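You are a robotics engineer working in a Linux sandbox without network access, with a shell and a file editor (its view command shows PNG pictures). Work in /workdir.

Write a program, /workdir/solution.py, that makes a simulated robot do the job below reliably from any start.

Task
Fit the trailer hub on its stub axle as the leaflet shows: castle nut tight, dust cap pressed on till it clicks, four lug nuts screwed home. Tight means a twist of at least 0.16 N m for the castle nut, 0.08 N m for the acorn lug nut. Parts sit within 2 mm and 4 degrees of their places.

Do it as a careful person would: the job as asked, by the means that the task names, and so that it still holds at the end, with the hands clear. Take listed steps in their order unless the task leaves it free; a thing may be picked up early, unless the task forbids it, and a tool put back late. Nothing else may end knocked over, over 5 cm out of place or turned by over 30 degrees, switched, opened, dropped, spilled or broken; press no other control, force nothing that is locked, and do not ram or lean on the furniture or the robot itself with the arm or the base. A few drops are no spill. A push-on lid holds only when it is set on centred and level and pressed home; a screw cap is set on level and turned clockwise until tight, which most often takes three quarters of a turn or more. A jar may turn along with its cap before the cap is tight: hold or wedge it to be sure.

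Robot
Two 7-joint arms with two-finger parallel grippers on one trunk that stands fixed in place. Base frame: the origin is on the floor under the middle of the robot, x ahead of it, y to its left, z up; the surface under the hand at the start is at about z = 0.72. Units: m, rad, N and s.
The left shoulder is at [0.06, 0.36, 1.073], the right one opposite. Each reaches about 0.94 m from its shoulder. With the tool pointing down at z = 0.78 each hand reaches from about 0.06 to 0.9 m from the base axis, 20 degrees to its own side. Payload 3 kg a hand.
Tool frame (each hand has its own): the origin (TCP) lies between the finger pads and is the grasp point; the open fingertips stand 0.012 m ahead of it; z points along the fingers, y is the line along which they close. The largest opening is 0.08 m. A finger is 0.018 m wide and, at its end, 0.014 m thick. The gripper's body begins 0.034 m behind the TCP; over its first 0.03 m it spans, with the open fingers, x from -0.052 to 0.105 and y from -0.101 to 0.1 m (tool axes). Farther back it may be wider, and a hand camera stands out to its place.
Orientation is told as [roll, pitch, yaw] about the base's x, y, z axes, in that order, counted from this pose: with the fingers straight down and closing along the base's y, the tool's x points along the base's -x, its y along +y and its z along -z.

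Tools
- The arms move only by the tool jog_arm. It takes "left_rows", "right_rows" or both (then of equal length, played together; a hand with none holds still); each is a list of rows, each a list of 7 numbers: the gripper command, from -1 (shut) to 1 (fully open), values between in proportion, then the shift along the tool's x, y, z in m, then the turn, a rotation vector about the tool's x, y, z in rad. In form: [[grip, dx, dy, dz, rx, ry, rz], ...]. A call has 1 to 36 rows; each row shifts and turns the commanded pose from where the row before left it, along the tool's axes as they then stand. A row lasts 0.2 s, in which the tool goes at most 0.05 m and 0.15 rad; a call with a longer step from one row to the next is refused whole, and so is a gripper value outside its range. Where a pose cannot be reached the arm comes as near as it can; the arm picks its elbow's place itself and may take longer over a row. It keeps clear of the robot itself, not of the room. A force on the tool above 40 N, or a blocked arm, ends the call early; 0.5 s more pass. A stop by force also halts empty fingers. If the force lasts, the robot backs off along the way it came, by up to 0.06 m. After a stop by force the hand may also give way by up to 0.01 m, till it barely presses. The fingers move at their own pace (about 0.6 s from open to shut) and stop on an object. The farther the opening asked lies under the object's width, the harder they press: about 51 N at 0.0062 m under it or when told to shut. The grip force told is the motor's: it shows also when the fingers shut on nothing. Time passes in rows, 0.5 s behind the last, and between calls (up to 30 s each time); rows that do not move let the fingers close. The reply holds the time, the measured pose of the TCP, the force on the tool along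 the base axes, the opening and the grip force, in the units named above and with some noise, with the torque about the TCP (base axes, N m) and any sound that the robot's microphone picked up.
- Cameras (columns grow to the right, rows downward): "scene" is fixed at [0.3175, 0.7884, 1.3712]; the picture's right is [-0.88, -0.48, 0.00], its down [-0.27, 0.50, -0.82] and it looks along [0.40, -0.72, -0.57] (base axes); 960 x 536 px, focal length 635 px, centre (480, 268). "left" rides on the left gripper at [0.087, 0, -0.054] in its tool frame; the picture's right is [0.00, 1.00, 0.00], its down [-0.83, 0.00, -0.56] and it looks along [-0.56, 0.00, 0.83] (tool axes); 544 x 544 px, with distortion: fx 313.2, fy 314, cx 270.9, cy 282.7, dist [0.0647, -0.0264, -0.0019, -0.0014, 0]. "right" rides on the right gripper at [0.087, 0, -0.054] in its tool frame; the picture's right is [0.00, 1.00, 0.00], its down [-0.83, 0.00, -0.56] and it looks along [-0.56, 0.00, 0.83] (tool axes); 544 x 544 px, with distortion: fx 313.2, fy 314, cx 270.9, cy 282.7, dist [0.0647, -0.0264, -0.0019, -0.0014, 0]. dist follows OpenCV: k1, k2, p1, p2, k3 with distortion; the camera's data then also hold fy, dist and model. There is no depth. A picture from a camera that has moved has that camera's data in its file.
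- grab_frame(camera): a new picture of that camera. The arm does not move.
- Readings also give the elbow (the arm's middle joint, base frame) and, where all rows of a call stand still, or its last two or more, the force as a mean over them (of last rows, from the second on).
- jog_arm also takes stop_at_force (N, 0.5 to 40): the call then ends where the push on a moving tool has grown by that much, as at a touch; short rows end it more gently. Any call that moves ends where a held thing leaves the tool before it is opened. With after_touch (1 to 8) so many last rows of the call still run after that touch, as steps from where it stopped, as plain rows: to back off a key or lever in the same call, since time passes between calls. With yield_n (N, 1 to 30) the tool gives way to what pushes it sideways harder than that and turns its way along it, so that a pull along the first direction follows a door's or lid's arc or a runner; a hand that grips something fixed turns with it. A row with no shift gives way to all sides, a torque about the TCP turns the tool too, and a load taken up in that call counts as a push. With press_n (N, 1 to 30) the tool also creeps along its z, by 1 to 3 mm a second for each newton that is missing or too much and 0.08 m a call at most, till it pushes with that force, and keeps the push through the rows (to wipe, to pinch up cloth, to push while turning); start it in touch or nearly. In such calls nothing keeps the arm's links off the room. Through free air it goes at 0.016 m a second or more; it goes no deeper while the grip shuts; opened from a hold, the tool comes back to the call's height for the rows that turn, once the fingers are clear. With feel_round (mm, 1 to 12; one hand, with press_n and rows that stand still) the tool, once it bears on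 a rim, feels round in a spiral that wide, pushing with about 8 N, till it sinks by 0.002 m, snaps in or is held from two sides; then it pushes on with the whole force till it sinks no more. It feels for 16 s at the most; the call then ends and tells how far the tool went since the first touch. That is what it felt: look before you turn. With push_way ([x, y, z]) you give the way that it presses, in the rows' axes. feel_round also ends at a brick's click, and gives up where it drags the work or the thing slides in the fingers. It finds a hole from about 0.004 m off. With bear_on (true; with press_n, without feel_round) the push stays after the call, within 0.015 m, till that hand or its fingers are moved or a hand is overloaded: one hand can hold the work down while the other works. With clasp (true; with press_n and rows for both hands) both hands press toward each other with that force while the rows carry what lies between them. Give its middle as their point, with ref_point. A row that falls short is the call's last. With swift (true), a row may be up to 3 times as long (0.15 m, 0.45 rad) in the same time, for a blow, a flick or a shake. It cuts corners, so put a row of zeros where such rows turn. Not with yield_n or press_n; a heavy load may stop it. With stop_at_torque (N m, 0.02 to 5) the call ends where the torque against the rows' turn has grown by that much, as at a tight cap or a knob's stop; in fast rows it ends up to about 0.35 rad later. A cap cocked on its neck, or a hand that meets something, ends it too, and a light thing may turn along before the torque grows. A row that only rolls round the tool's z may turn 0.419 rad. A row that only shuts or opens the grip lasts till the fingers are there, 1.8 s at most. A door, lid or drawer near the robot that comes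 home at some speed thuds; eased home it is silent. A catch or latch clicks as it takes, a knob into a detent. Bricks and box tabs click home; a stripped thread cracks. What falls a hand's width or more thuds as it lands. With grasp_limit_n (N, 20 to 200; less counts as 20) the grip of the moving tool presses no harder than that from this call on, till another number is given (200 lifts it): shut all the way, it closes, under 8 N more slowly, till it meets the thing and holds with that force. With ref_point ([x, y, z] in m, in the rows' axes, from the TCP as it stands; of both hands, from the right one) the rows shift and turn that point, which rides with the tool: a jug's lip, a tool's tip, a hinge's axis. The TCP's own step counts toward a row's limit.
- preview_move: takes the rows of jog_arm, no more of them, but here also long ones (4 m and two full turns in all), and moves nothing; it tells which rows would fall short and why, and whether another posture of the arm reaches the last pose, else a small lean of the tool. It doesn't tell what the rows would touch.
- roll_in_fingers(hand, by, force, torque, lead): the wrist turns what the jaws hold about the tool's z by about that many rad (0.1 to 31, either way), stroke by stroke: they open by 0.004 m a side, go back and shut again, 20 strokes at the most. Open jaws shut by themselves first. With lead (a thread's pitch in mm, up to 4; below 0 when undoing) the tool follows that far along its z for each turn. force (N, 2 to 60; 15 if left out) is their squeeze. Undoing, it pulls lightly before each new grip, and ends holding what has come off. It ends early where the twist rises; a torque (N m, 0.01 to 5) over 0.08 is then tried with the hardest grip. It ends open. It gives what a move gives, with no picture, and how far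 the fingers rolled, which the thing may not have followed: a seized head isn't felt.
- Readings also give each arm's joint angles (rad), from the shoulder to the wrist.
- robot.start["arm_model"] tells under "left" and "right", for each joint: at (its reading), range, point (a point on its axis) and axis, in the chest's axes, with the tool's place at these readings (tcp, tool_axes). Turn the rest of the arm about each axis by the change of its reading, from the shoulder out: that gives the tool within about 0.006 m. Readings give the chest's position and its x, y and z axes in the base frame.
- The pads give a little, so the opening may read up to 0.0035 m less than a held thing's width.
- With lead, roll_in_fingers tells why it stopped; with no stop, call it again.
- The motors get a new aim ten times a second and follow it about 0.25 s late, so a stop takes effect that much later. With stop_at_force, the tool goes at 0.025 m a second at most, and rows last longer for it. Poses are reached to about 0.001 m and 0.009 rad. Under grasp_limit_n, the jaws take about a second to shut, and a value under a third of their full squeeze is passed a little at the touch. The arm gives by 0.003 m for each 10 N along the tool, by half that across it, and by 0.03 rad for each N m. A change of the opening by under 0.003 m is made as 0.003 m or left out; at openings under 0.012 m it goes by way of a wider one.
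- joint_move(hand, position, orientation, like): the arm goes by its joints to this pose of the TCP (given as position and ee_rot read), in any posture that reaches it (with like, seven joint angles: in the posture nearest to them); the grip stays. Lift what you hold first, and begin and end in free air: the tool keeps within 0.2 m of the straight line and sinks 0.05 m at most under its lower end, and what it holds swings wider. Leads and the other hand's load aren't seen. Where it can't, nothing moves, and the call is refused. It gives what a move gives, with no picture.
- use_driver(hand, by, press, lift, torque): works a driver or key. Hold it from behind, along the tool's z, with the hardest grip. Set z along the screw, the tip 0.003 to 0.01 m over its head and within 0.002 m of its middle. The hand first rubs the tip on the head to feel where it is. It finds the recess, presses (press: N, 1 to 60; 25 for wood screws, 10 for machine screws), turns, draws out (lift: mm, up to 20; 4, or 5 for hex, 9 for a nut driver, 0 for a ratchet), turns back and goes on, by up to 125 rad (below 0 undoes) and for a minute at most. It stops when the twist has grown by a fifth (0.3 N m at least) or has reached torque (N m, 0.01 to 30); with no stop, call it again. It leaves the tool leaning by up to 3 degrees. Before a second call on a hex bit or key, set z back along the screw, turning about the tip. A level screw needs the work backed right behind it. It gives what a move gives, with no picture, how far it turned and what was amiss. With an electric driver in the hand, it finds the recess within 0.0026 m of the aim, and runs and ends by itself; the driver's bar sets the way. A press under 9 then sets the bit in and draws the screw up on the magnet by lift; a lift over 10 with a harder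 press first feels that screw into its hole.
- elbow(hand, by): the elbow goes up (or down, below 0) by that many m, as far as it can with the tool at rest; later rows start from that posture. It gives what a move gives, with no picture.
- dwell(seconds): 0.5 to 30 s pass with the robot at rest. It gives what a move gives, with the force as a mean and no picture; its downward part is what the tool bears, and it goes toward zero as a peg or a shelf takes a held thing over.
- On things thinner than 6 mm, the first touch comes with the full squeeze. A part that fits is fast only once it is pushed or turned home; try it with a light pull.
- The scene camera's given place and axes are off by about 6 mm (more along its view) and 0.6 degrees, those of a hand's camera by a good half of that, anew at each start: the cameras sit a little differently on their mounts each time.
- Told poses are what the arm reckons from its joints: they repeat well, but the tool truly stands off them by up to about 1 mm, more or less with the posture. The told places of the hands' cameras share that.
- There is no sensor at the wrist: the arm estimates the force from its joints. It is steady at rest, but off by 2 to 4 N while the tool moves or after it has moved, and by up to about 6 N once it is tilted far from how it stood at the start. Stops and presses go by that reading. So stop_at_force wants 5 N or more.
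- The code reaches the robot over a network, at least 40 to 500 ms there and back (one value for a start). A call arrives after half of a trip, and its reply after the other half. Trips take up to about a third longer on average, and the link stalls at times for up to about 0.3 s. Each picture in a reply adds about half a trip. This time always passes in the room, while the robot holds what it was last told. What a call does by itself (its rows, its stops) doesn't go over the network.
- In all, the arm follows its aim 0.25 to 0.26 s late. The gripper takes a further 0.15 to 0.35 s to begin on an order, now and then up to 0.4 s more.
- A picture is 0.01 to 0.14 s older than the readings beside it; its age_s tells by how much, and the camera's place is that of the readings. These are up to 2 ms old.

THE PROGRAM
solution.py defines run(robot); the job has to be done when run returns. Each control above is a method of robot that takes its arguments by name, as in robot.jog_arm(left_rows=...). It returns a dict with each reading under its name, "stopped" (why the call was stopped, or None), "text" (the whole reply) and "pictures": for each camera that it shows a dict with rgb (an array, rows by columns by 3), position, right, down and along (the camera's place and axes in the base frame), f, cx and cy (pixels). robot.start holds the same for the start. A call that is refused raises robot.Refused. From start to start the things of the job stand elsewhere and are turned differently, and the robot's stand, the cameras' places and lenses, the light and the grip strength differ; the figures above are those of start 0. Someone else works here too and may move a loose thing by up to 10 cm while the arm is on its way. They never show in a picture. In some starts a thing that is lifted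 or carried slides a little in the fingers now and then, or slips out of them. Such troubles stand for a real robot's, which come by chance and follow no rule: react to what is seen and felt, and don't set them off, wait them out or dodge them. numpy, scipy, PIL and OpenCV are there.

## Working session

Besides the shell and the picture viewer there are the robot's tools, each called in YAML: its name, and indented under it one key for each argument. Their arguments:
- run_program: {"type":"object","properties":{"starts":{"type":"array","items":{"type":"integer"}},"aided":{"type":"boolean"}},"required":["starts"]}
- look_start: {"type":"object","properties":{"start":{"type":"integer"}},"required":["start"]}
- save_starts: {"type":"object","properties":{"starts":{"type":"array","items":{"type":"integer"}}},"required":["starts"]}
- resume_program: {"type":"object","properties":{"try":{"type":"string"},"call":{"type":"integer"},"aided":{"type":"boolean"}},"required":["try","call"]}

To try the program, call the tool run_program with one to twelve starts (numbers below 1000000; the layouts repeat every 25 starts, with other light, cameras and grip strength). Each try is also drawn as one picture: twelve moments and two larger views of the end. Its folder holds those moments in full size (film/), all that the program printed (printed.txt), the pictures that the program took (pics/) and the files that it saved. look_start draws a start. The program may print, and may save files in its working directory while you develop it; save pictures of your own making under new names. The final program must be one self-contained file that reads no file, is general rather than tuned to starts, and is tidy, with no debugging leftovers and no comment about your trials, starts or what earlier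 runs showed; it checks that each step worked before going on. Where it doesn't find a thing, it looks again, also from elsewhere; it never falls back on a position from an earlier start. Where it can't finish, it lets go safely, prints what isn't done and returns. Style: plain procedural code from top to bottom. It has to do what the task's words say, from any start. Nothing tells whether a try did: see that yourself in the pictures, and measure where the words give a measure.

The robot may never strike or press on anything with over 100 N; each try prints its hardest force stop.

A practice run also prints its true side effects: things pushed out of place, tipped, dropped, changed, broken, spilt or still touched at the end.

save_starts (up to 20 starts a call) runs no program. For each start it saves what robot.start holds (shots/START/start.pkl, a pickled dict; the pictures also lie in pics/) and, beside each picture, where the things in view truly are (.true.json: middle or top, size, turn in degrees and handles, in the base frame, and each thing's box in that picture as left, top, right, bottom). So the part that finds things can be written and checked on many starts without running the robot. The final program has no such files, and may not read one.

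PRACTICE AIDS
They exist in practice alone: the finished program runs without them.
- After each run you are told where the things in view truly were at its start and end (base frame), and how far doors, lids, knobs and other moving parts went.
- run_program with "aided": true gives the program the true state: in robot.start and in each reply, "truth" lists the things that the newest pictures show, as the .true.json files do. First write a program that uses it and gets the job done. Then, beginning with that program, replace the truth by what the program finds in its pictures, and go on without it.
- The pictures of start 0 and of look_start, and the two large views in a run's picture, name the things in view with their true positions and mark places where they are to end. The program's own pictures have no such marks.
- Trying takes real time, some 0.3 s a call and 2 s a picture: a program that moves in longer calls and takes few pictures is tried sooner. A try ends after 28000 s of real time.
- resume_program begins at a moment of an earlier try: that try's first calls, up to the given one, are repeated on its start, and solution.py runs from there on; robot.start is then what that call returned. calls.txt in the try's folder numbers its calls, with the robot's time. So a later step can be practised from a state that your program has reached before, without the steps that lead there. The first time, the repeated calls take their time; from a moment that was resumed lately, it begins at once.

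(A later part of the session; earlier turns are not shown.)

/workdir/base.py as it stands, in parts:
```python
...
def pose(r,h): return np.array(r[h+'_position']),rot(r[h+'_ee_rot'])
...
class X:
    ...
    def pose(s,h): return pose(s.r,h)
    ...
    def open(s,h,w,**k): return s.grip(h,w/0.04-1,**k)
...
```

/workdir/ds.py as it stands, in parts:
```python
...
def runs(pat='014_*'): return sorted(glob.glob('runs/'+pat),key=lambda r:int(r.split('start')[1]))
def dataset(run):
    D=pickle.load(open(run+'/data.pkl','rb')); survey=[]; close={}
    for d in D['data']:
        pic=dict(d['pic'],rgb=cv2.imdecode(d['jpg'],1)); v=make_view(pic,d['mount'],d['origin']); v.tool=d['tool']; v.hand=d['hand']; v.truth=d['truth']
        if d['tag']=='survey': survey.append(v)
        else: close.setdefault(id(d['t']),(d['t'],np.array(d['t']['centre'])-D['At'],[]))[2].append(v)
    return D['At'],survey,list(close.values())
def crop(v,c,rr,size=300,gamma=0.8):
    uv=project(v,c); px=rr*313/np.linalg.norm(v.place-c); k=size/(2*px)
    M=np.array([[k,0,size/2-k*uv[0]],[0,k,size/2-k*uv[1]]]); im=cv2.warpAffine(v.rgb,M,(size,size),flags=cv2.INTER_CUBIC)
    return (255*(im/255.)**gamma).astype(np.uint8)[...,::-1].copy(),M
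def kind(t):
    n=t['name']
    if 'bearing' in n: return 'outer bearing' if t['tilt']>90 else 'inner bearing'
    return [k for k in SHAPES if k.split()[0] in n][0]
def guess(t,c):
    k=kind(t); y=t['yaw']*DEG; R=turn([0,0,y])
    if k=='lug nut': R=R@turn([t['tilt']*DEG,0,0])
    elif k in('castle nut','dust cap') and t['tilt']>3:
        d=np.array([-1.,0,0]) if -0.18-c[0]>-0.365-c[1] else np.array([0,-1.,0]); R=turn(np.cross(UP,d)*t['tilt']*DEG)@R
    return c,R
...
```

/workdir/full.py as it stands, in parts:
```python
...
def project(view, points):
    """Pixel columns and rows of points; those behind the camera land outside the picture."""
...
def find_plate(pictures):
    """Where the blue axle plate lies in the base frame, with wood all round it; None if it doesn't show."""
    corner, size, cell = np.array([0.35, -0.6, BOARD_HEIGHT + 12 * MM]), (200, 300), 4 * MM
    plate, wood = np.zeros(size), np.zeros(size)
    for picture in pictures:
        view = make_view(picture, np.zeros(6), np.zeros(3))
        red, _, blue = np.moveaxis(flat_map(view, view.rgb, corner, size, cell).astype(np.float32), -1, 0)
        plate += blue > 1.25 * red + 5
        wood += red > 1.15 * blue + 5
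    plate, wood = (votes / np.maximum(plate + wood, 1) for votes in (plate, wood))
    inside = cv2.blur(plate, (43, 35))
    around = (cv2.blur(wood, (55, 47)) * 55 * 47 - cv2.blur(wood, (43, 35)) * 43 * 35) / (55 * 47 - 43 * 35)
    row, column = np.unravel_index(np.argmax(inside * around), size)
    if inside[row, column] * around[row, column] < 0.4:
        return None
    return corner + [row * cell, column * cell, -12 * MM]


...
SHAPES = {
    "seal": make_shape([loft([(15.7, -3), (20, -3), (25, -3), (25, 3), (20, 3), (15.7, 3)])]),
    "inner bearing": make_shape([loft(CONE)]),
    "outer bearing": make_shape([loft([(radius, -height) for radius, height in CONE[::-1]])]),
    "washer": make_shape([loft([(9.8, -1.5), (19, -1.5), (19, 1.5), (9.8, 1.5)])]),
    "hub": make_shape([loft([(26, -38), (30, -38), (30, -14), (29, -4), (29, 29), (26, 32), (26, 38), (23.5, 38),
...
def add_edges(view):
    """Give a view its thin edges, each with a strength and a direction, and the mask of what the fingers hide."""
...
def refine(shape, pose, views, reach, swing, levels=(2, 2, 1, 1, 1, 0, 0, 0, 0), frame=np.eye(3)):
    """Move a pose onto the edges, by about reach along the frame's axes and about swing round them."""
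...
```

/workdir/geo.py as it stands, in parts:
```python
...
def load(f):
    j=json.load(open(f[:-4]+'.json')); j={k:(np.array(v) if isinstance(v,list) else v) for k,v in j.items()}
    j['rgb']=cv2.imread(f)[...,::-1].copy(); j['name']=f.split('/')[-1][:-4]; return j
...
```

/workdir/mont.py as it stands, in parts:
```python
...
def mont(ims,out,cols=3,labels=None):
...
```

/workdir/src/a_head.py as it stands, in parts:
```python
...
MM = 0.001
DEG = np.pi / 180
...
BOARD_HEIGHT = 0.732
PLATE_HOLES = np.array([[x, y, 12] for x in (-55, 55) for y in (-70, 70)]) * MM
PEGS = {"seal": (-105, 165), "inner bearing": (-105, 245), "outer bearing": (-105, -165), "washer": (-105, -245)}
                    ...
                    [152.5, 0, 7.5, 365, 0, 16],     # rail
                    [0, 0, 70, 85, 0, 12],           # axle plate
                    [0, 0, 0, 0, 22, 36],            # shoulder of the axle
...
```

```bash
cd /workdir && cat src/e_shapes.py src/f_fit.py ds.py t8.py dev.py mk.sh
```

```text
# ---------------------------------------------------------------- shapes of the parts

def loft(profile, middle=(0, 0), spin=0.0, squash=1.0, count=36):
    """Rings of points for a profile of (radius, height) or (radius, height, sides) in mm.

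    The profile runs outward along the bottom, up the outside and back down the bore.
    """
    angles = np.arange(count) * 2 * np.pi / count
    rings = []
    for radius, height, *sides in profile:
        radii = radius / np.cos(wrapped(angles - np.pi / sides[0], 2 * np.pi / sides[0])) if sides else radius
        rings.append(np.stack([middle[0] + radii * np.cos(angles), middle[1] + squash * radii * np.sin(angles),
                               np.full(count, height)], -1))
    return np.array(rings) @ turn([0, 0, spin * DEG]).T * MM


def make_shape(lofts):
    """Edges and a voxel model of a solid. Each edge keeps the normals of the two faces that meet in it."""
    corners = np.concatenate([rings.reshape(-1, 3) for rings in lofts])
    radius = np.linalg.norm(corners, axis=1).max()
    cell = max(0.4 * MM, radius / 70)
    half = int(radius / cell) + 2
    voxels = np.zeros((2 * half,) * 3, np.uint8)
    edges = []
    for rings in lofts:
        ahead, above = np.roll(rings, -1, 1), np.roll(rings, -1, 0)
        normals = unit(np.cross(np.roll(ahead, -1, 0) - rings, above - ahead))
        for ends, others, level in ((ahead, np.roll(normals, 1, 0), True), (above, np.roll(normals, 1, 1), False)):
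            agreement = np.sum(normals * others, -1)
            sharp = (agreement < 0.93) | ((agreement > 0.99999) & level)
            edges.append(np.dstack([rings, ends, normals, others, sharp]).reshape(-1, 13))
        for layer, height in enumerate((np.arange(2 * half) - half + 0.5) * cell):
            cuts = [low + (high - low) * (height - low[0, 2]) / (high[0, 2] - low[0, 2])
                    for low, high in zip(rings, above) if (low[0, 2] < height) != (high[0, 2] < height)]
            outlines = [np.int32(16 * (cut[:, :2] / cell + half - 0.5)) for cut in cuts]
            voxels[layer] |= cv2.fillPoly(np.zeros_like(voxels[layer]), outlines, 1, shift=4) if cuts else 0
    edges = np.concatenate(edges)
    lengths = np.linalg.norm(edges[:, 3:6] - edges[:, :3], axis=1)
    pieces = np.ceil(lengths / (radius / 7)).astype(int) * (lengths > 0.2 * MM)
    shares = np.concatenate([(np.arange(count) + 0.5) / count for count in pieces if count])[:, None]
    edges, lengths = np.repeat(edges, pieces, 0), np.repeat(lengths / np.maximum(pieces, 1), pieces)
    along = edges[:, 3:6] - edges[:, :3]
    return SimpleNamespace(points=edges[:, :3] + along * shares, steps=unit(along) * lengths[:, None],
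                           normals=edges[:, 6:12].reshape(-1, 2, 3), sharp=edges[:, 12] > 0, corners=corners,
                           hull=corners[ConvexHull(corners).vertices], voxels=voxels, cell=cell, radius=radius)


# Each shape stands as it is fitted, with its middle at the origin.
CONE = [(13, -7), (20, -7), (20, -6.3), (22.5, -6.3), (22.5, -4.8), (19.5, 4.8), (19.5, 6.3), (17, 6.3), (17, 7), (13, 7)]
SHAPES = {
    "seal": make_shape([loft([(15.7, -3), (20, -3), (25, -3), (25, 3), (20, 3), (15.7, 3)])]),
    "inner bearing": make_shape([loft(CONE)]),
    "outer bearing": make_shape([loft([(radius, -height) for radius, height in CONE[::-1]])]),
    "washer": make_shape([loft([(9.8, -1.5), (19, -1.5), (19, 1.5), (9.8, 1.5)])]),
    "hub": make_shape([loft([(26, -38), (30, -38), (30, -14), (29, -4), (29, 29), (26, 32), (26, 38), (23.5, 38),
                             (20.5, 26), (16.5, 26), (16.5, -20), (26, -20)])]
                      + [loft([(1, -14), (65, -14), (65, -4), (1, -4)], spin=spin, squash=0.46, count=72)
                         for spin in (45, 135)]
                      + [loft([(0, -4), (6, -4), (6, 14), (0, 14)], (50.8, 0), spin, count=18)
                         for spin in (45, 135, 225, 315)]),
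    "castle nut": make_shape([loft([(9.5, -7.5), (15, -7.5, 6), (15, 2.5, 6), (9.5, 2.5)])]
                             + [loft([(0, 2.5), (3.2, 2.5), (3.2, 7.5), (0, 7.5)], (12, 0), spin, 1.6, 4)
                                for spin in range(30, 390, 60)]),
    "dust cap": make_shape([loft([(26.5, -17.5), (29, -17.5), (29, -15.5), (28, -15.5), (28, 12), (23, 17.5), (0, 17.5),
                                  (0, 16), (22, 16), (26.5, 11)])]),
    "lug nut": make_shape([loft([(6.5, -14), (7.5, -14), (10.5, -9), (10.5, -9, 6), (10.5, 8.5, 6), (9.5, 8.5),
                                 (8.8, 10.6), (6.7, 12.4), (3.6, 13.6), (0, 14), (0, 6), (6.5, 6)])]),
}


# ---------------------------------------------------------------- fitting shapes to pictures

BLURS = (0.8, 1.7, 3.4)


def add_edges(view):
    """Give a view its thin edges, each with a strength and a direction, and the mask of what the fingers hide."""
    brightness = np.median(view.rgb[136:408, 136:408].max(2))
    image = np.sqrt((cv2.GaussianBlur(view.rgb.astype(np.float32), (0, 0), 0.9) + 8) / (brightness + 8))
    slope_x, slope_y = (cv2.Sobel(image, cv2.CV_32F, *order, scale=1 / 8) for order in ((1, 0), (0, 1)))
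    xx, yy, xy = ((a * b).mean(2) for a, b in ((slope_x, slope_x), (slope_y, slope_y), (slope_x, slope_y)))
    view.direction = 0.5 * np.arctan2(2 * xy, xx - yy)
    slope = np.sqrt(np.hypot(xx - yy, 2 * xy))
    rows, columns = np.indices(slope.shape, dtype=np.float32)
    sides = [cv2.remap(slope, columns + way * np.cos(view.direction), rows + way * np.sin(view.direction),
                       cv2.INTER_LINEAR, borderMode=cv2.BORDER_REPLICATE) for way in (-1, 1)]
    place, axes, width = view.tool
    view.open = np.ones(slope.shape, np.uint8)
    for points in FINGER_BLOCKS:
        for side in (1, -1):
            pixels = project(view, placed((points + [0, width / 2, 0]) * [1, side, 1], place, axes))
            cv2.fillConvexPoly(view.open, cv2.convexHull(np.int32(pixels)), 0)
    view.open[-14:] = 0
    view.strength = (slope >= np.maximum(*sides)) * slope ** 2 / (slope ** 2 + 0.014 ** 2) * view.open
    view.fields = {}


def edge_field(view, level):
    """The edges, blurred, as harmonics of their direction; a clear straight edge gives about 1000."""
    if level not in view.fields:
        field = np.dstack([view.strength * wave(order * view.direction) for order in (2, 4) for wave in (np.cos, np.sin)])
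        view.fields[level] = np.int16(cv2.GaussianBlur(field, (0, 0), BLURS[level]) * 2507 * BLURS[level])
    return view.fields[level]


def outline(shape, pose, view):
    """Points of the shape that show as edges in the view, their lengths in pixels and their harmonics."""
    rays = unit((view.place - pose[0]) @ pose[1] - shape.points)
    facing = np.einsum("nfk,nk->nf", shape.normals, rays) > 0
    chosen = np.flatnonzero(facing.any(1) & (shape.sharp | ~facing.all(1)))
    lifted = shape.points[chosen] + 1.5 * shape.cell * unit(shape.normals[chosen].sum(1))
    march = lifted[:, None] + rays[chosen, None] * (shape.radius * np.linspace(0.1, 1.3, 16) ** 2)[:, None]
    cells = np.clip(march / shape.cell + len(shape.voxels) / 2, 0, len(shape.voxels) - 1).astype(int)
    chosen = chosen[~shape.voxels[cells[..., 2], cells[..., 1], cells[..., 0]].any(1)]
    points = shape.points[chosen]
    pixels, ends = project(view, placed(np.array([points, points + shape.steps[chosen]]), *pose))
    inside = ((pixels > 3) & (pixels < np.array(view.open.shape[::-1]) - 4)).all(1)
    inside[inside] = view.open[tuple(np.int32(pixels[inside, ::-1]).T)] > 0
    step = (ends - pixels)[inside]
    across = np.arctan2(step[:, 0], -step[:, 1])
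    harmonics = np.stack([wave(order * across) for order in (2, 4) for wave in (np.cos, np.sin)], -1)
    return points[inside], np.linalg.norm(step, axis=1), harmonics / 2000


def support(shape, pose, views, level, places, axes):
    """How much of the shape's outline lies on edges of the pictures, for each of many poses near one.

    Gives the length in pixels that does, and the whole length.
    """
    found, whole = np.zeros(len(places)), 1e-9
    for view in views:
        points, lengths, harmonics = outline(shape, pose, view)
        if len(points):
            pixels = project(view, placed(points, places, axes)).astype(np.float32)
            values = cv2.remap(edge_field(view, level), pixels, None, cv2.INTER_LINEAR)
            found += np.clip(np.einsum("pnk,nk->pn", values, harmonics), -0.3, 1) @ lengths
            whole += lengths.sum()
    return found, whole


def refine(shape, pose, views, reach, swing, levels=(2, 2, 1, 1, 1, 0, 0, 0, 0), frame=np.eye(3)):
    """Move a pose onto the edges, by about reach along the frame's axes and about swing round them."""
    chance = np.random.default_rng(0)
    spread = np.diag(np.r_[np.broadcast_to(reach, 3), np.broadcast_to(swing, 3)])
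    mean, scatter, best = np.zeros(6), np.eye(6), pose

    def poses_of(steps):
        change = steps @ spread
        return pose[0] + change[..., :3] @ frame.T, turn(change[..., 3:] @ frame.T) @ pose[1]

    for level in levels:
        draws = chance.standard_normal((60, 6)) @ np.linalg.cholesky(scatter).T
        steps = mean + np.concatenate([draws, -draws])
        found, whole = support(shape, best, views, level, *poses_of(steps))
        elite = steps[np.argsort(-found / whole + 0.002 * np.sum(steps ** 2, 1))[:12]]
        scatter = 0.75 * (elite - mean).T @ (elite - mean) / len(elite) + 0.12 * scatter
        mean = elite.mean(0)
        best = poses_of(mean)
    found, whole = support(shape, best, views, levels[-1], best[0][None], best[1][None])
    return SimpleNamespace(pose=best, share=found[0] / whole, score=found[0] - 0.2 * whole, length=whole)
import pickle,glob,cv2,numpy as np
import full
from full import *
np.set_printoptions(precision=2,suppress=True,linewidth=200)
def runs(pat='014_*'): return sorted(glob.glob('runs/'+pat),key=lambda r:int(r.split('start')[1]))
def dataset(run):
    D=pickle.load(open(run+'/data.pkl','rb')); survey=[]; close={}
    for d in D['data']:
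        pic=dict(d['pic'],rgb=cv2.imdecode(d['jpg'],1)); v=make_view(pic,d['mount'],d['origin']); v.tool=d['tool']; v.hand=d['hand']; v.truth=d['truth']
        if d['tag']=='survey': survey.append(v)
        else: close.setdefault(id(d['t']),(d['t'],np.array(d['t']['centre'])-D['At'],[]))[2].append(v)
    return D['At'],survey,list(close.values())
def crop(v,c,rr,size=300,gamma=0.8):
    uv=project(v,c); px=rr*313/np.linalg.norm(v.place-c); k=size/(2*px)
    M=np.array([[k,0,size/2-k*uv[0]],[0,k,size/2-k*uv[1]]]); im=cv2.warpAffine(v.rgb,M,(size,size),flags=cv2.INTER_CUBIC)
    return (255*(im/255.)**gamma).astype(np.uint8)[...,::-1].copy(),M
def kind(t):
    n=t['name']
    if 'bearing' in n: return 'outer bearing' if t['tilt']>90 else 'inner bearing'
    return [k for k in SHAPES if k.split()[0] in n][0]
def guess(t,c):
    k=kind(t); y=t['yaw']*DEG; R=turn([0,0,y])
    if k=='lug nut': R=R@turn([t['tilt']*DEG,0,0])
    elif k in('castle nut','dust cap') and t['tilt']>3:
        d=np.array([-1.,0,0]) if -0.18-c[0]>-0.365-c[1] else np.array([0,-1.,0]); R=turn(np.cross(UP,d)*t['tilt']*DEG)@R
    return c,R
def draw(v,shape,pose,rr=None,size=300,col=(0,255,0)):
    im,M=crop(v,pose[0],rr or shape.radius*1.15,size)
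    if not hasattr(v,'fields'): add_edges(v)
    for u in project(v,placed(outline(shape,pose,v)[0],*pose)):
        q=M@[u[0],u[1],1]; cv2.circle(im,(int(round(q[0])),int(round(q[1]))),1,col,-1)
    return im
from ds import *
from mont import mont
import time,sys
ims=[]
for run in runs()[2:3]:
    At,S,C=dataset(run); seen=set()
    for t,c,V in C:
        k=kind(t); t0=time.time()
        for v in V: add_edges(v)
        t1=time.time(); g=guess(t,c); f=refine(SHAPES[k],g,V,1.5*MM,4*DEG)
        print(k,len(SHAPES[k].points),(f.pose[0]-c)*1000,'ang %.1f'%np.degrees(np.arccos(f.pose[1][:,2]@g[1][:,2])),'share %.2f score %.0f'%(f.share,f.score),'t %.2f %.2f'%(t1-t0,time.time()-t1))
        if k in seen: continue
        seen.add(k)
        for v in V: ims.append(draw(v,SHAPES[k],f.pose,size=320))
mont(ims,'v/a.png',6)
cv2.imwrite('v/b.png',np.hstack([np.uint8(255*v.strength) for v in V]))
# appended to experiments only
import time as _time, pickle as _pickle, os as _os
np.set_printoptions(precision=4,suppress=True,linewidth=220)
DEV=SimpleNamespace(calls=0,truth=[],clock=0,t0=_time.time(),log=None,pics=0)
class Spy:
    def __init__(s,robot):
        s.r=robot; s.start=robot.start; s.Refused=robot.Refused; DEV.log=open('log.txt','w',buffering=1); s.note(robot.start)
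    def note(s,q):
        t=q.get('truth')
        if t: DEV.truth=t['things'] if isinstance(t,dict) else t
    def __getattr__(s,n):
        def f(**k):
            q=getattr(s.r,n)(**k); DEV.calls+=1; s.note(q)
            h='right' if 'right_rows' in k or k.get('hand')=='right' else 'left'
            if 'clock' in q and h+'_position' in q:
                DEV.clock=q['clock']; DEV.last=q
                ex=[l for l in q['text'].split('\n') if not l.startswith(('stops so far','left_','right_','clock','chest','left joints allow','right joints allow','stopped'))]
                DEV.log.write(f"{DEV.calls} {q['clock']} {n} {h[0]} n={len(k.get(h+'_rows',[]))} { {a:b for a,b in k.items() if 'rows' not in a and a!='hand'} or ''} p{q[h+'_position']} r{q[h+'_ee_rot']} F{q[h+'_force']} T{q[h+'_ft_torque']} w{q[h+'_width']} g{q[h+'_grip_force']} q{q[h+'_joint angles']} {q['stopped'] or ''} {ex or ''}\n")
            else: DEV.log.write(f"{DEV.calls} {n} {k.get('camera','')} {q['text'][:300] if n=='preview_move' else ''}\n")
            return q
        return f
def dlog(*a): DEV.log.write('# '+' '.join(str(x) for x in a)+'\n')
def dprint(*a): print(DEV.calls,int(DEV.clock),*a); dlog(*a)
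def true(name,near):
    L=[t for t in DEV.truth if name in t['name']]
    return min(L,key=lambda t:np.linalg.norm(np.array(t['centre'])-near)) if L else None
def tstr(name,near):
    t=true(name,near); return f"{name} {t['centre']} y{t['yaw']} t{t['tilt']}" if t else name+' -'
#!/bin/bash
# mk.sh EXPERIMENT : solution.py = src + dev + experiment
cd /workdir; cat src/*.py > full.py; cat full.py dev.py $1 > solution.py; python -c "import ast;ast.parse(open('solution.py').read())"; wc -l full.py
```

```bash
cd /workdir && sed -i 's/brightness = np.median(view.rgb\[136:408, 136:408\].max(2))/brightness = float(np.median(view.rgb[136:408, 136:408].max(2)))/' src/f_fit.py && cat src/*.py > full.py && cat mont.py && python t8.py
```

```text
import cv2,sys,numpy as np
def mont(ims,out,cols=3,labels=None):
    h=max(i.shape[0] for i in ims); w=max(i.shape[1] for i in ims)
    rows=(len(ims)+cols-1)//cols
    M=np.zeros((rows*h,cols*w,3),np.uint8)
    for k,i in enumerate(ims):
        y,x=(k//cols)*h,(k%cols)*w
        M[y:y+i.shape[0],x:x+i.shape[1]]=i if i.ndim==3 else i[...,None]
        if labels: cv2.putText(M,str(labels[k]),(x+4,y+14),0,0.45,(0,255,255),1)
    cv2.imwrite(out,M)
if __name__=='__main__':
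    out,cols=sys.argv[1],int(sys.argv[2])
    mont([cv2.imread(f) for f in sys.argv[3:]],out,cols,[f.split('/')[-1] for f in sys.argv[3:]])
inner bearing 1296 [-0.04  0.26  2.7 ] ang 0.9 share 0.49 score 1029 t 0.09 0.13
hub 4380 [-0.33  0.17  2.37] ang 0.5 share 0.33 score 1003 t 0.08 0.16
seal 720 [-0.21  0.21  2.72] ang 0.4 share 0.62 score 1239 t 0.08 0.09
lug nut 1680 [0.07 0.23 2.8 ] ang 1.5 share 0.32 score 204 t 0.07 0.10
castle nut 1032 [-0.07  0.15  3.2 ] ang 0.2 share 0.18 score -59 t 0.07 0.11
lug nut 1680 [ 0.18 -0.39  2.52] ang 3.0 share 0.26 score 106 t 0.07 0.09
outer bearing 1296 [-0.17  0.39  2.25] ang 0.5 share 0.51 score 1185 t 0.07 0.11
lug nut 1680 [0.15 0.14 3.45] ang 0.9 share 0.24 score 52 t 0.07 0.09
washer 648 [0.03 0.01 3.41] ang 0.5 share 0.52 score 513 t 0.07 0.10
dust cap 1512 [-0.23 -0.62  2.57] ang 0.0 share 0.48 score 998 t 0.08 0.11
lug nut 1680 [-0.04  0.42  3.48] ang 3.6 share 0.31 score 180 t 0.08 0.10
```

View /workdir/v/a.png

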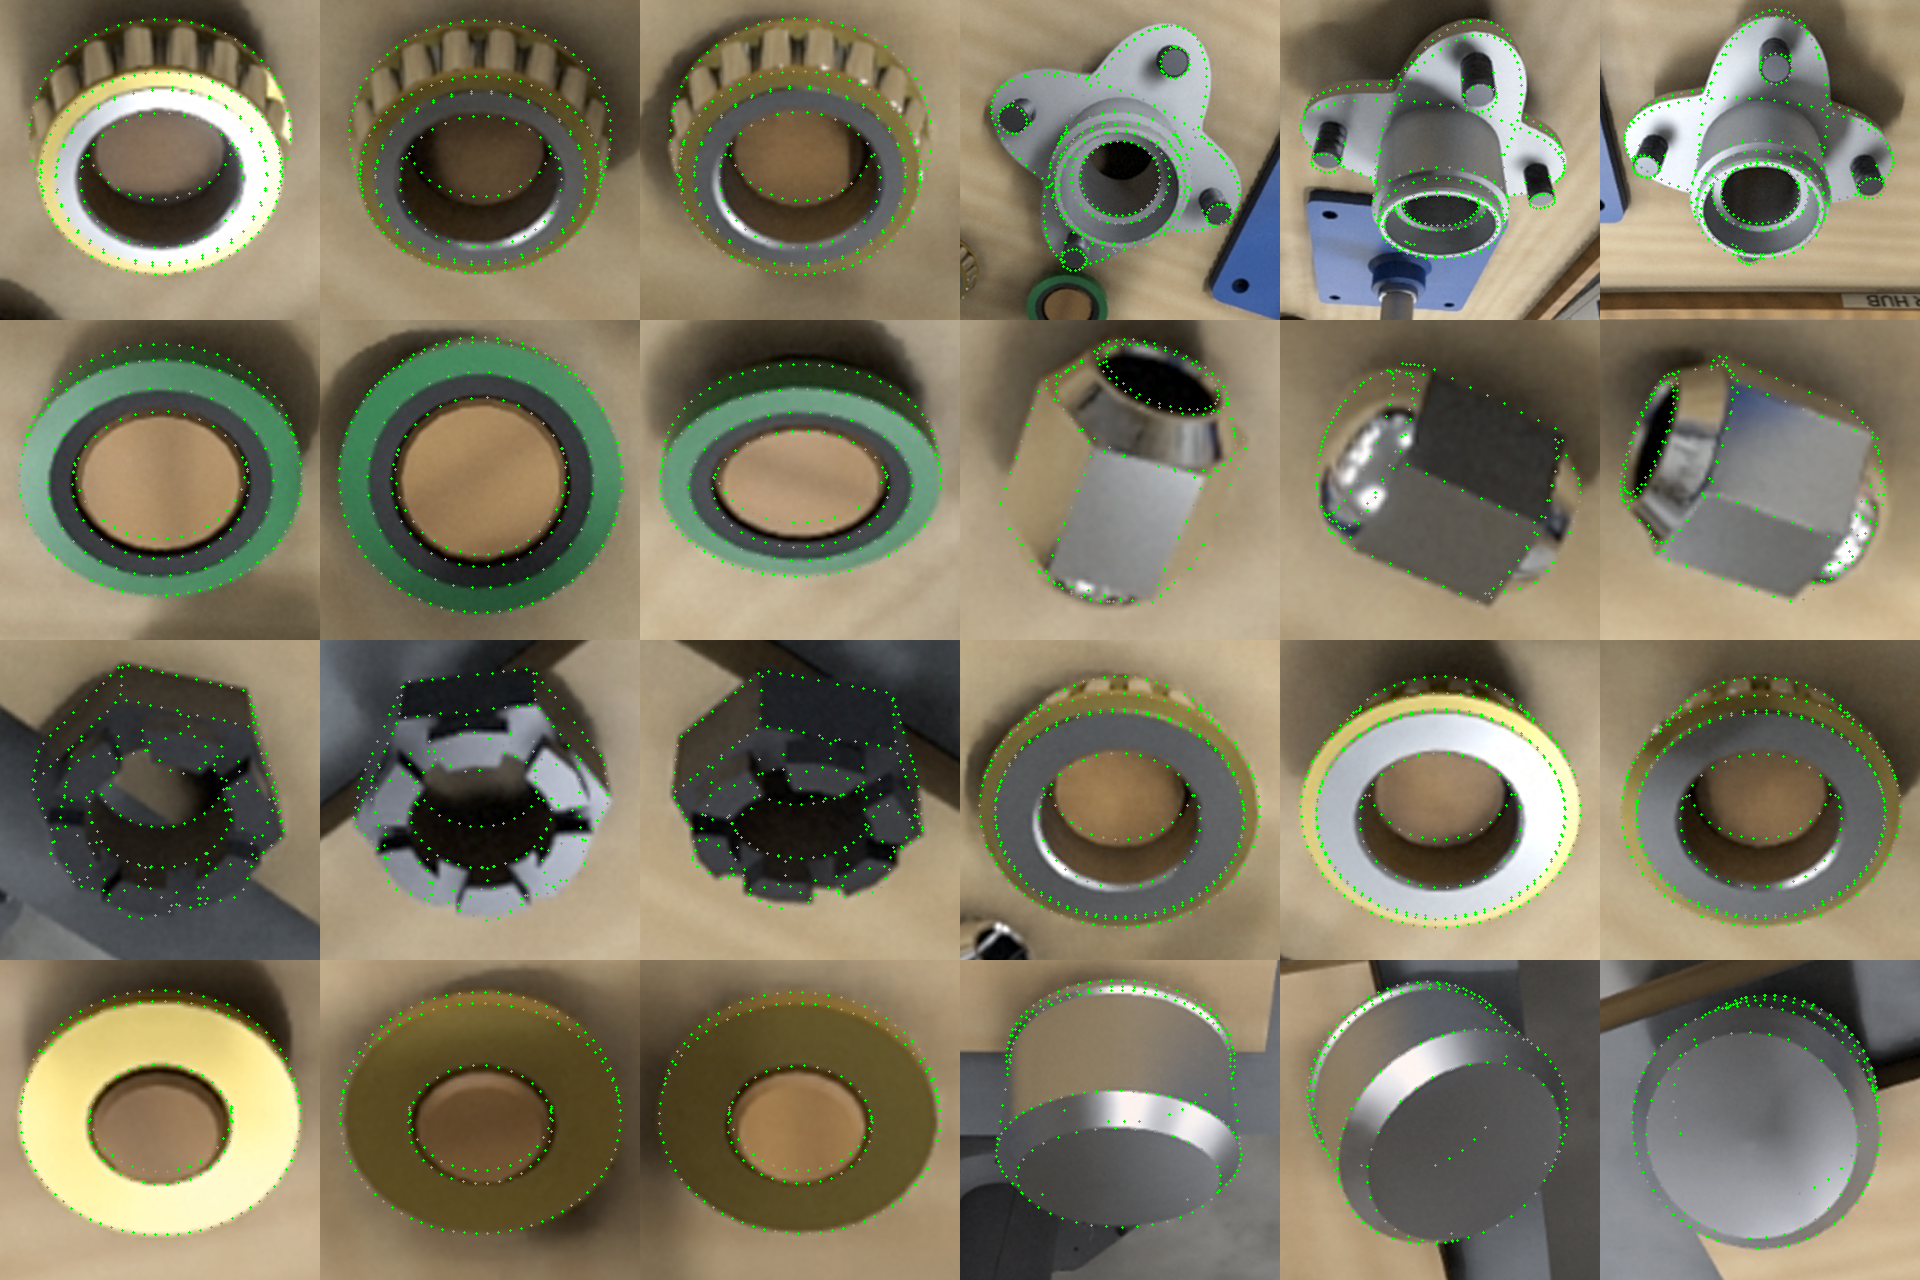

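View /workdir/v/b.png

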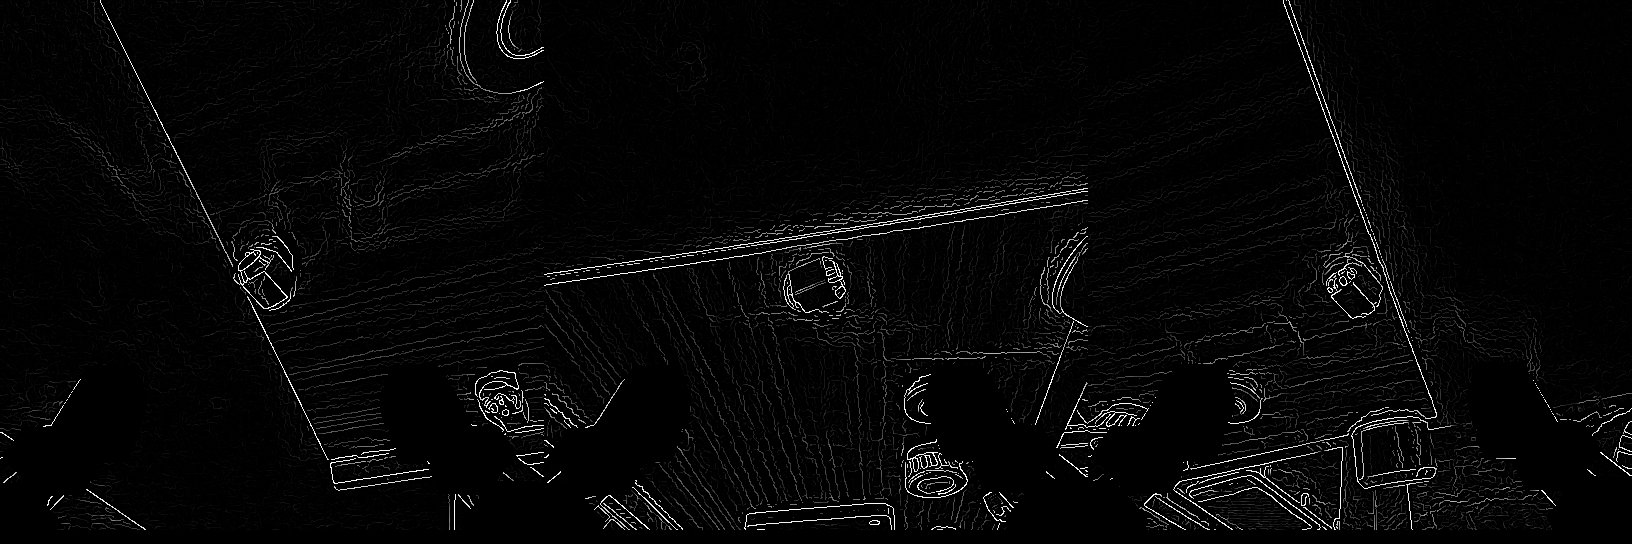

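```bash
cd /workdir && cat exp/e3.py && cat > t9.py <<'E'
from ds import *
import collections
res=collections.defaultdict(list)
for run in runs():
    At,S,C=dataset(run); D=pickle.load(open(run+'/data.pkl','rb'))
    og={d['hand']:d['origin'] for d in D['data']}
    e={'left':[],'right':[]}
    for t,c,V in C:
        if not V: continue
        k=kind(t)
        for v in V: add_edges(v)
        f=refine(SHAPES[k],guess(t,c),V,2*MM,4*DEG)
        e[V[0].hand].append((f.pose[0]-c)*1000); res[k].append(np.r_[(f.pose[0]-c)*1000,f.share])
    print(run[9:],At,{h:((og[h]-At)*1000,np.median(e[h],0)) for h in og})
for k in res: print(k,np.median(res[k],0),np.std(res[k],0))
E
python t9.py
```

```text
def run(robot):
    robot=Spy(robot); job=SimpleNamespace(left=make_arm(robot,'left'),right=make_arm(robot,'right'),parts=[])
    o=find_plate([robot.start['pictures'][n] for n in('left','right')])
    for a in (job.left,job.right): set_origin(a,o)
    known={}
    def learn():
        for t in DEV.truth:
            if 'lug' in t['name'] or 'bearing' in t['name']:
                k=[k for k,v in known.items() if v['name']==t['name'] and np.linalg.norm(np.subtract(v['centre'],t['centre']))<0.01]
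                known[k[0] if k else len(known)]=t
            else: known[t['name']]=t
    job.parts=[SimpleNamespace(solids=np.array([[0,0,0.2,0.42,0,0.08]]))]
    data=[]
    def keep(tag,arm,views,t=None):
        for v in views: data.append(dict(tag=tag,hand=arm.name,jpg=cv2.imencode('.png',v.rgb)[1],pic={k:x for k,x in v.picture.items() if k!='rgb'},tool=v.tool,mount=arm.mount,origin=arm.origin,t=t,truth=DEV.truth))
    for a,ys in ((job.right,(-0.16,-0.32)),(job.left,(0.0,0.16,0.32))):
        ok=calibrate(job,a); learn(); At=np.array([*true('stub',o)['centre'][:2],0.732]); dprint('cal',a.name,ok,a.mount,(a.origin-At)*1000,(o-At)*1000)
        if a is job.right: set_origin(job.left,a.origin)
        for y in ys:
            keep('survey',a,look_at(job,a,np.array([-0.04,y,0]),0.3,2)); learn()
    dprint('leaflet',[(np.subtract(t['centre'],At),t['yaw']) for t in known.values() if 'leaflet' in t['name']])
    job.parts=[]
    for t in known.values():
        if any(k in t['name'] for k in('board','stub','leaflet')): continue
        c=np.array(t['centre'])-At; job.parts.append(SimpleNamespace(t=t,c=c,solids=np.array([[c[0],c[1],0,0,0.062 if 'hub' in t['name'] else max(t['size'])/2+0.002,t['foot_top_z'][1]-0.732]])))
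    for p in sorted(job.parts,key=lambda p:-p.c[1]):
        a=job.left if np.linalg.norm((p.c-job.left.shoulder)[:2])<max(0.78,np.linalg.norm((p.c-job.right.shoulder)[:2])) else job.right
        V=look_at(job,a,p.c,0.2 if 'hub' in p.t['name'] else 0.15,3,subject=p); t=true(p.t['name'],p.t['centre']); keep('close',a,V,t)
        if np.linalg.norm(np.subtract(t['centre'],p.t['centre']))>0.004: dprint('MOVED',p.t['name'],p.t['centre'],t['centre'])
    _pickle.dump(dict(At=At,data=data),open('data.pkl','wb'))
    dprint('real',_time.time()-DEV.t0,'cpu',_time.process_time())
start1 [0.77 0.02 0.73] {'right': (array([ 0.31,  0.77, -2.48]), array([ 0.05, -0.18,  2.63])), 'left': (array([-0.06,  1.48, -0.75]), array([-0.33,  0.36,  3.29]))}
start2 [0.77 0.07 0.73] {'right': (array([-1.35,  1.84, -2.29]), array([0.9 , 0.22, 2.97])), 'left': (array([-0.47,  0.3 , -0.57]), array([ 0.09, -0.04,  2.21]))}
start3 [0.81 0.12 0.73] {'right': (array([ 0.09, -1.3 , -1.08]), array([0.09, 0.07, 3.44])), 'left': (array([-0.25, -0.69, -0.16]), array([-0.18,  0.24,  2.73]))}
start4 [0.77 0.22 0.73] {'right': (array([ 0.59,  0.16, -1.53]), array([-0.6 , -0.39,  3.51])), 'left': (array([ 0.16, -0.18, -1.43]), array([-0.28,  0.11,  2.84]))}
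start8 [0.77 0.17 0.73] {'right': (array([ 0.63,  0.86, -2.73]), array([-0.37, -0.41,  3.74])), 'left': (array([ 0.22,  0.23, -0.03]), array([0.04, 0.01, 2.89]))}
start10 [0.77 0.07 0.73] {'right': (array([-0.6 ,  0.31, -2.45]), array([-0.02,  0.07,  2.99])), 'left': (array([-0.25,  0.41, -0.79]), array([0.52, 0.03, 2.73]))}
start13 [0.77 0.12 0.73] {'right': (array([-0.2 , -0.53, -2.59]), array([-0.12,  0.21,  3.02])), 'left': (array([ 0.83,  0.32, -0.86]), array([-0.34,  0.1 ,  2.99]))}
start15 [0.77 0.12 0.73] {'right': (array([ 0.23,  0.51, -2.05]), array([-0.03, -0.01,  2.9 ])), 'left': (array([-0.61, -0.51, -0.96]), array([0.16, 0.29, 3.06]))}
start18 [0.77 0.02 0.73] {'right': (array([-0.62,  0.7 , -1.55]), array([0.52, 0.32, 2.91])), 'left': (array([ 0.68, -0.05,  0.44]), array([-0.18,  0.21,  2.44]))}
start19 [0.77 0.12 0.73] {'right': (array([-0.11, -0.76, -2.44]), array([-0.28, -0.22,  2.26])), 'left': (array([ 0.34, -0.56, -0.93]), array([-0.17,  0.2 ,  2.96]))}
start21 [0.77 0.12 0.73] {'right': (array([ 0.39, -1.25, -2.31]), array([-0.04,  0.5 ,  2.52])), 'left': (array([ 0.32, -1.22,  0.37]), array([-0.29,  0.38,  2.67]))}
start22 [0.81 0.17 0.73] {'right': (array([-1.01, -0.05, -2.35]), array([0.32, 0.12, 2.79])), 'left': (array([-0.24,  0.09, -0.18]), array([-0.03, -0.11,  2.76]))}
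inner bearing [-0.02  0.03  2.74  0.49] [0.29 0.2  0.27 0.04]
hub [-0.17  0.32  2.14  0.31] [0.44 0.25 0.32 0.02]
seal [-0.12  0.1   2.95  0.6 ] [0.19 0.16 0.22 0.03]
lug nut [-0.1   0.15  3.03  0.27] [0.75 0.53 1.05 0.05]
outer bearing [ 0.02 -0.03  2.65  0.48] [0.32 0.24 0.37 0.04]
washer [0.08 0.2  3.06 0.55] [0.26 0.22 0.29 0.02]
dust cap [-0.03  0.19  2.24  0.53] [0.33 0.4  0.23 0.04]
castle nut [-0.06 -0.02  3.35  0.22] [0.3  0.49 0.57 0.04]
```

```bash
cd /workdir && cat > t10.py <<'E'
from ds import *
from mont import mont
At,S,C=dataset(runs()[2])
seen=set()
for v in S:
    for t in v.truth:
        if t['name'] not in seen: seen.add(t['name']); print({k:t[k] for k in t if k not in('box',)})
V=[v for v in S+[v for _,_,V in C for v in V] if (np.abs(project(v,np.array([0,0,0.04]))-272)<130).all()]
print(len(V),[round(np.linalg.norm(v.place),2) for v in V])
V=sorted(V,key=lambda v:np.linalg.norm(v.place))[:2]
ims=[]
for v in V:
    im,M=crop(v,np.array([0,0,0.03]),0.11,900)
    for z,col in((12,(0,255,0)),(0,(0,0,255))):
        P=np.array([[x,y,z] for x,y in((-70,-85),(70,-85),(70,85),(-70,85),(-70,-85))])*MM
        P=np.concatenate([np.linspace(a,b,30) for a,b in zip(P,P[1:])])
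        for u in project(v,P): q=M@[*u,1]; cv2.circle(im,(int(q[0]),int(q[1])),1,col,-1)
    for r,z in((9.3,126),(12.5,109),(15.5,36),(22,30),(22,12)):
        for u in project(v,np.array([[r*np.cos(a),r*np.sin(a),z] for a in np.arange(0,6.28,0.2)])*MM): q=M@[*u,1]; cv2.circle(im,(int(q[0]),int(q[1])),1,(0,255,255),-1)
    ims.append(im)
mont(ims,'v/a.png',2)
E
python t10.py
```

```text
{'name': 'grease seal', 'centre': [0.71, 0.285, 0.743], 'size': [0.05, 0.05, 0.006], 'yaw': -90.0, 'tilt': 0, 'foot_top_z': [0.74, 0.746]}
{'name': 'taper bearing', 'centre': [0.71, 0.365, 0.747], 'size': [0.045, 0.045, 0.014], 'yaw': -90.0, 'tilt': 0, 'foot_top_z': [0.74, 0.754]}
{'name': 'alloy trailer hub', 'centre': [0.82, 0.289, 0.77], 'size': [0.101, 0.101, 0.076], 'yaw': -51.0, 'tilt': 0, 'foot_top_z': [0.732, 0.808]}
{'name': 'spindle washer', 'centre': [0.71, -0.125, 0.741], 'size': [0.038, 0.036, 0.003], 'yaw': -90.0, 'tilt': 0, 'foot_top_z': [0.74, 0.743]}
{'name': 'castle nut', 'centre': [0.641, 0.038, 0.739], 'size': [0.035, 0.03, 0.015], 'yaw': -123.0, 'tilt': 0, 'foot_top_z': [0.732, 0.747]}
{'name': 'dust cap', 'centre': [0.624, -0.208, 0.747], 'size': [0.058, 0.058, 0.035], 'yaw': 4.0, 'tilt': 21, 'foot_top_z': [0.719, 0.774]}
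{'name': 'acorn lug nut', 'centre': [0.694, 0.111, 0.742], 'size': [0.024, 0.021, 0.028], 'yaw': 12.0, 'tilt': 90, 'foot_top_z': [0.732, 0.753]}
{'name': 'stub axle', 'centre': [0.815, 0.12, 0.795], 'size': [0.17, 0.14, 0.126], 'yaw': -90.0, 'tilt': 0, 'foot_top_z': [0.732, 0.858]}
{'name': 'trailer hub board', 'centre': [0.805, 0.12, 0.734], 'size': [0.73, 0.34, 0.028], 'yaw': -90.0, 'tilt': 0, 'foot_top_z': [0.72, 0.748]}
{'name': 'trailer hub leaflet', 'centre': [1.107, 0.061, 0.853], 'size': [0.42, 0.193, 0.265], 'yaw': -93.0, 'tilt': 0, 'foot_top_z': [0.72, 0.985]}
3 [np.float64(0.31), np.float64(0.3), np.float64(0.35)]
```

View /workdir/v/a.png

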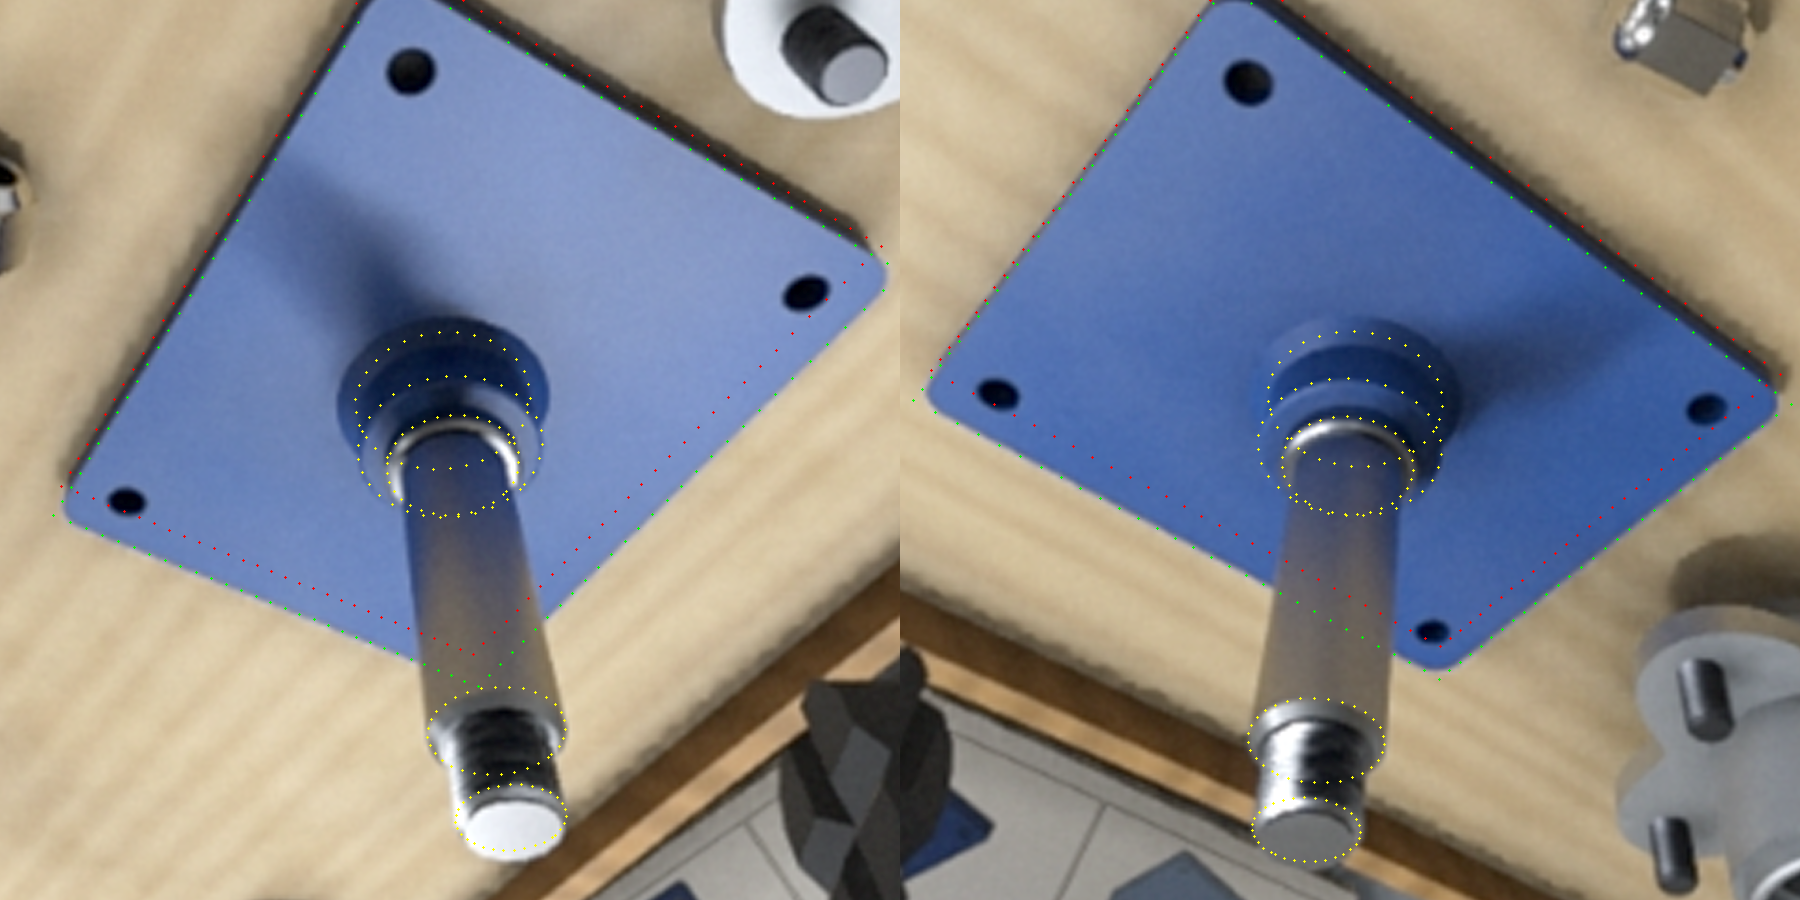

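```bash
cd /workdir && ls runs/014_start1/pics | head -12; cat runs/014_start1/pics/$(ls runs/014_start1/pics | grep json | sed -n 5p) | head -c 900; cat geo.py | head -20
sed -i 's/PLATE_HOLES = np.array(\[\[x, y, 12\]/PLATE_HOLES = np.array([[x, y, 9]/; s/BOARD_HEIGHT + 12 \* MM/BOARD_HEIGHT + 9 * MM/; s/column \* cell, -12 \* MM/column * cell, -9 * MM/; s/\[0, 0, 70, 85, 0, 12\],           # axle plate/[0, 0, 70, 85, 0, 9],            # axle plate/' src/*.py; cat src/*.py > full.py; grep -n " 9\]\| 9 \* MM\|-9 \* MM" src/a_head.py src/d_camera.py
```

```text
000_left.json
000_left.png
000_right.json
000_right.png
000_scene.json
000_scene.png
006_right.json
006_right.png
009_right.json
009_right.png
013_right.json
013_right.png
{"position": [0.7208, -0.1882, 0.9441], "right": [-0.9846, 0.175, 0.002], "down": [0.1161, 0.6449, 0.7553], "along": [0.1309, 0.7439, -0.6553], "f": 313.2, "cx": 270.9, "cy": 282.7, "fy": 314.0, "dist": [0.0647, -0.0264, -0.0019, -0.0014, 0], "model": "radial", "age_s": 0.115}import numpy as np, cv2, json, glob
from scipy.spatial.transform import Rotation as Rot
from scipy.optimize import least_squares
np.set_printoptions(precision=4,suppress=True,linewidth=200)
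def load(f):
    j=json.load(open(f[:-4]+'.json')); j={k:(np.array(v) if isinstance(v,list) else v) for k,v in j.items()}
    j['rgb']=cv2.imread(f)[...,::-1].copy(); j['name']=f.split('/')[-1][:-4]; return j
def camera(pic,corr=np.zeros(6)):
    R=np.array([pic['right'],pic['down'],pic['along']]).T
    R=Rot.from_matrix(R).as_matrix()
    return pic['position']+R@corr[:3], R@Rot.from_rotvec(corr[3:]).as_matrix()
def project(pic,P,corr=np.zeros(6)):
    c,R=camera(pic,corr); Q=(np.asarray(P)-c)@R
    x,y=Q[...,0]/Q[...,2],Q[...,1]/Q[...,2]; r2=x*x+y*y
    k1,k2,p1,p2,_=pic['dist']; k=1+k1*r2+k2*r2*r2
    return np.stack([pic['cx']+pic['f']*(x*k+2*p1*x*y+p2*(r2+2*x*x)),pic['cy']+pic['fy']*(y*k+p1*(r2+2*y*y)+2*p2*x*y)],-1)
def warp(pic,o,ex,ey,nx,ny,corr=np.zeros(6)):
    P=np.array(o)+np.arange(nx)[None,:,None]*np.array(ex)+np.arange(ny)[:,None,None]*np.array(ey)
    uv=project(pic,P,corr).astype(np.float32)
    return cv2.remap(pic['rgb'],uv[...,0],uv[...,1],cv2.INTER_CUBIC)
src/a_head.py:31:PLATE_HOLES = np.array([[x, y, 9] for x in (-55, 55) for y in (-70, 70)]) * MM
src/a_head.py:37:                    [0, 0, 70, 85, 0, 9],            # axle plate
src/d_camera.py:67:    corner, size, cell = np.array([0.35, -0.6, BOARD_HEIGHT + 9 * MM]), (200, 300), 4 * MM
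src/d_camera.py:80:    return corner + [row * cell, column * cell, -9 * MM]
```

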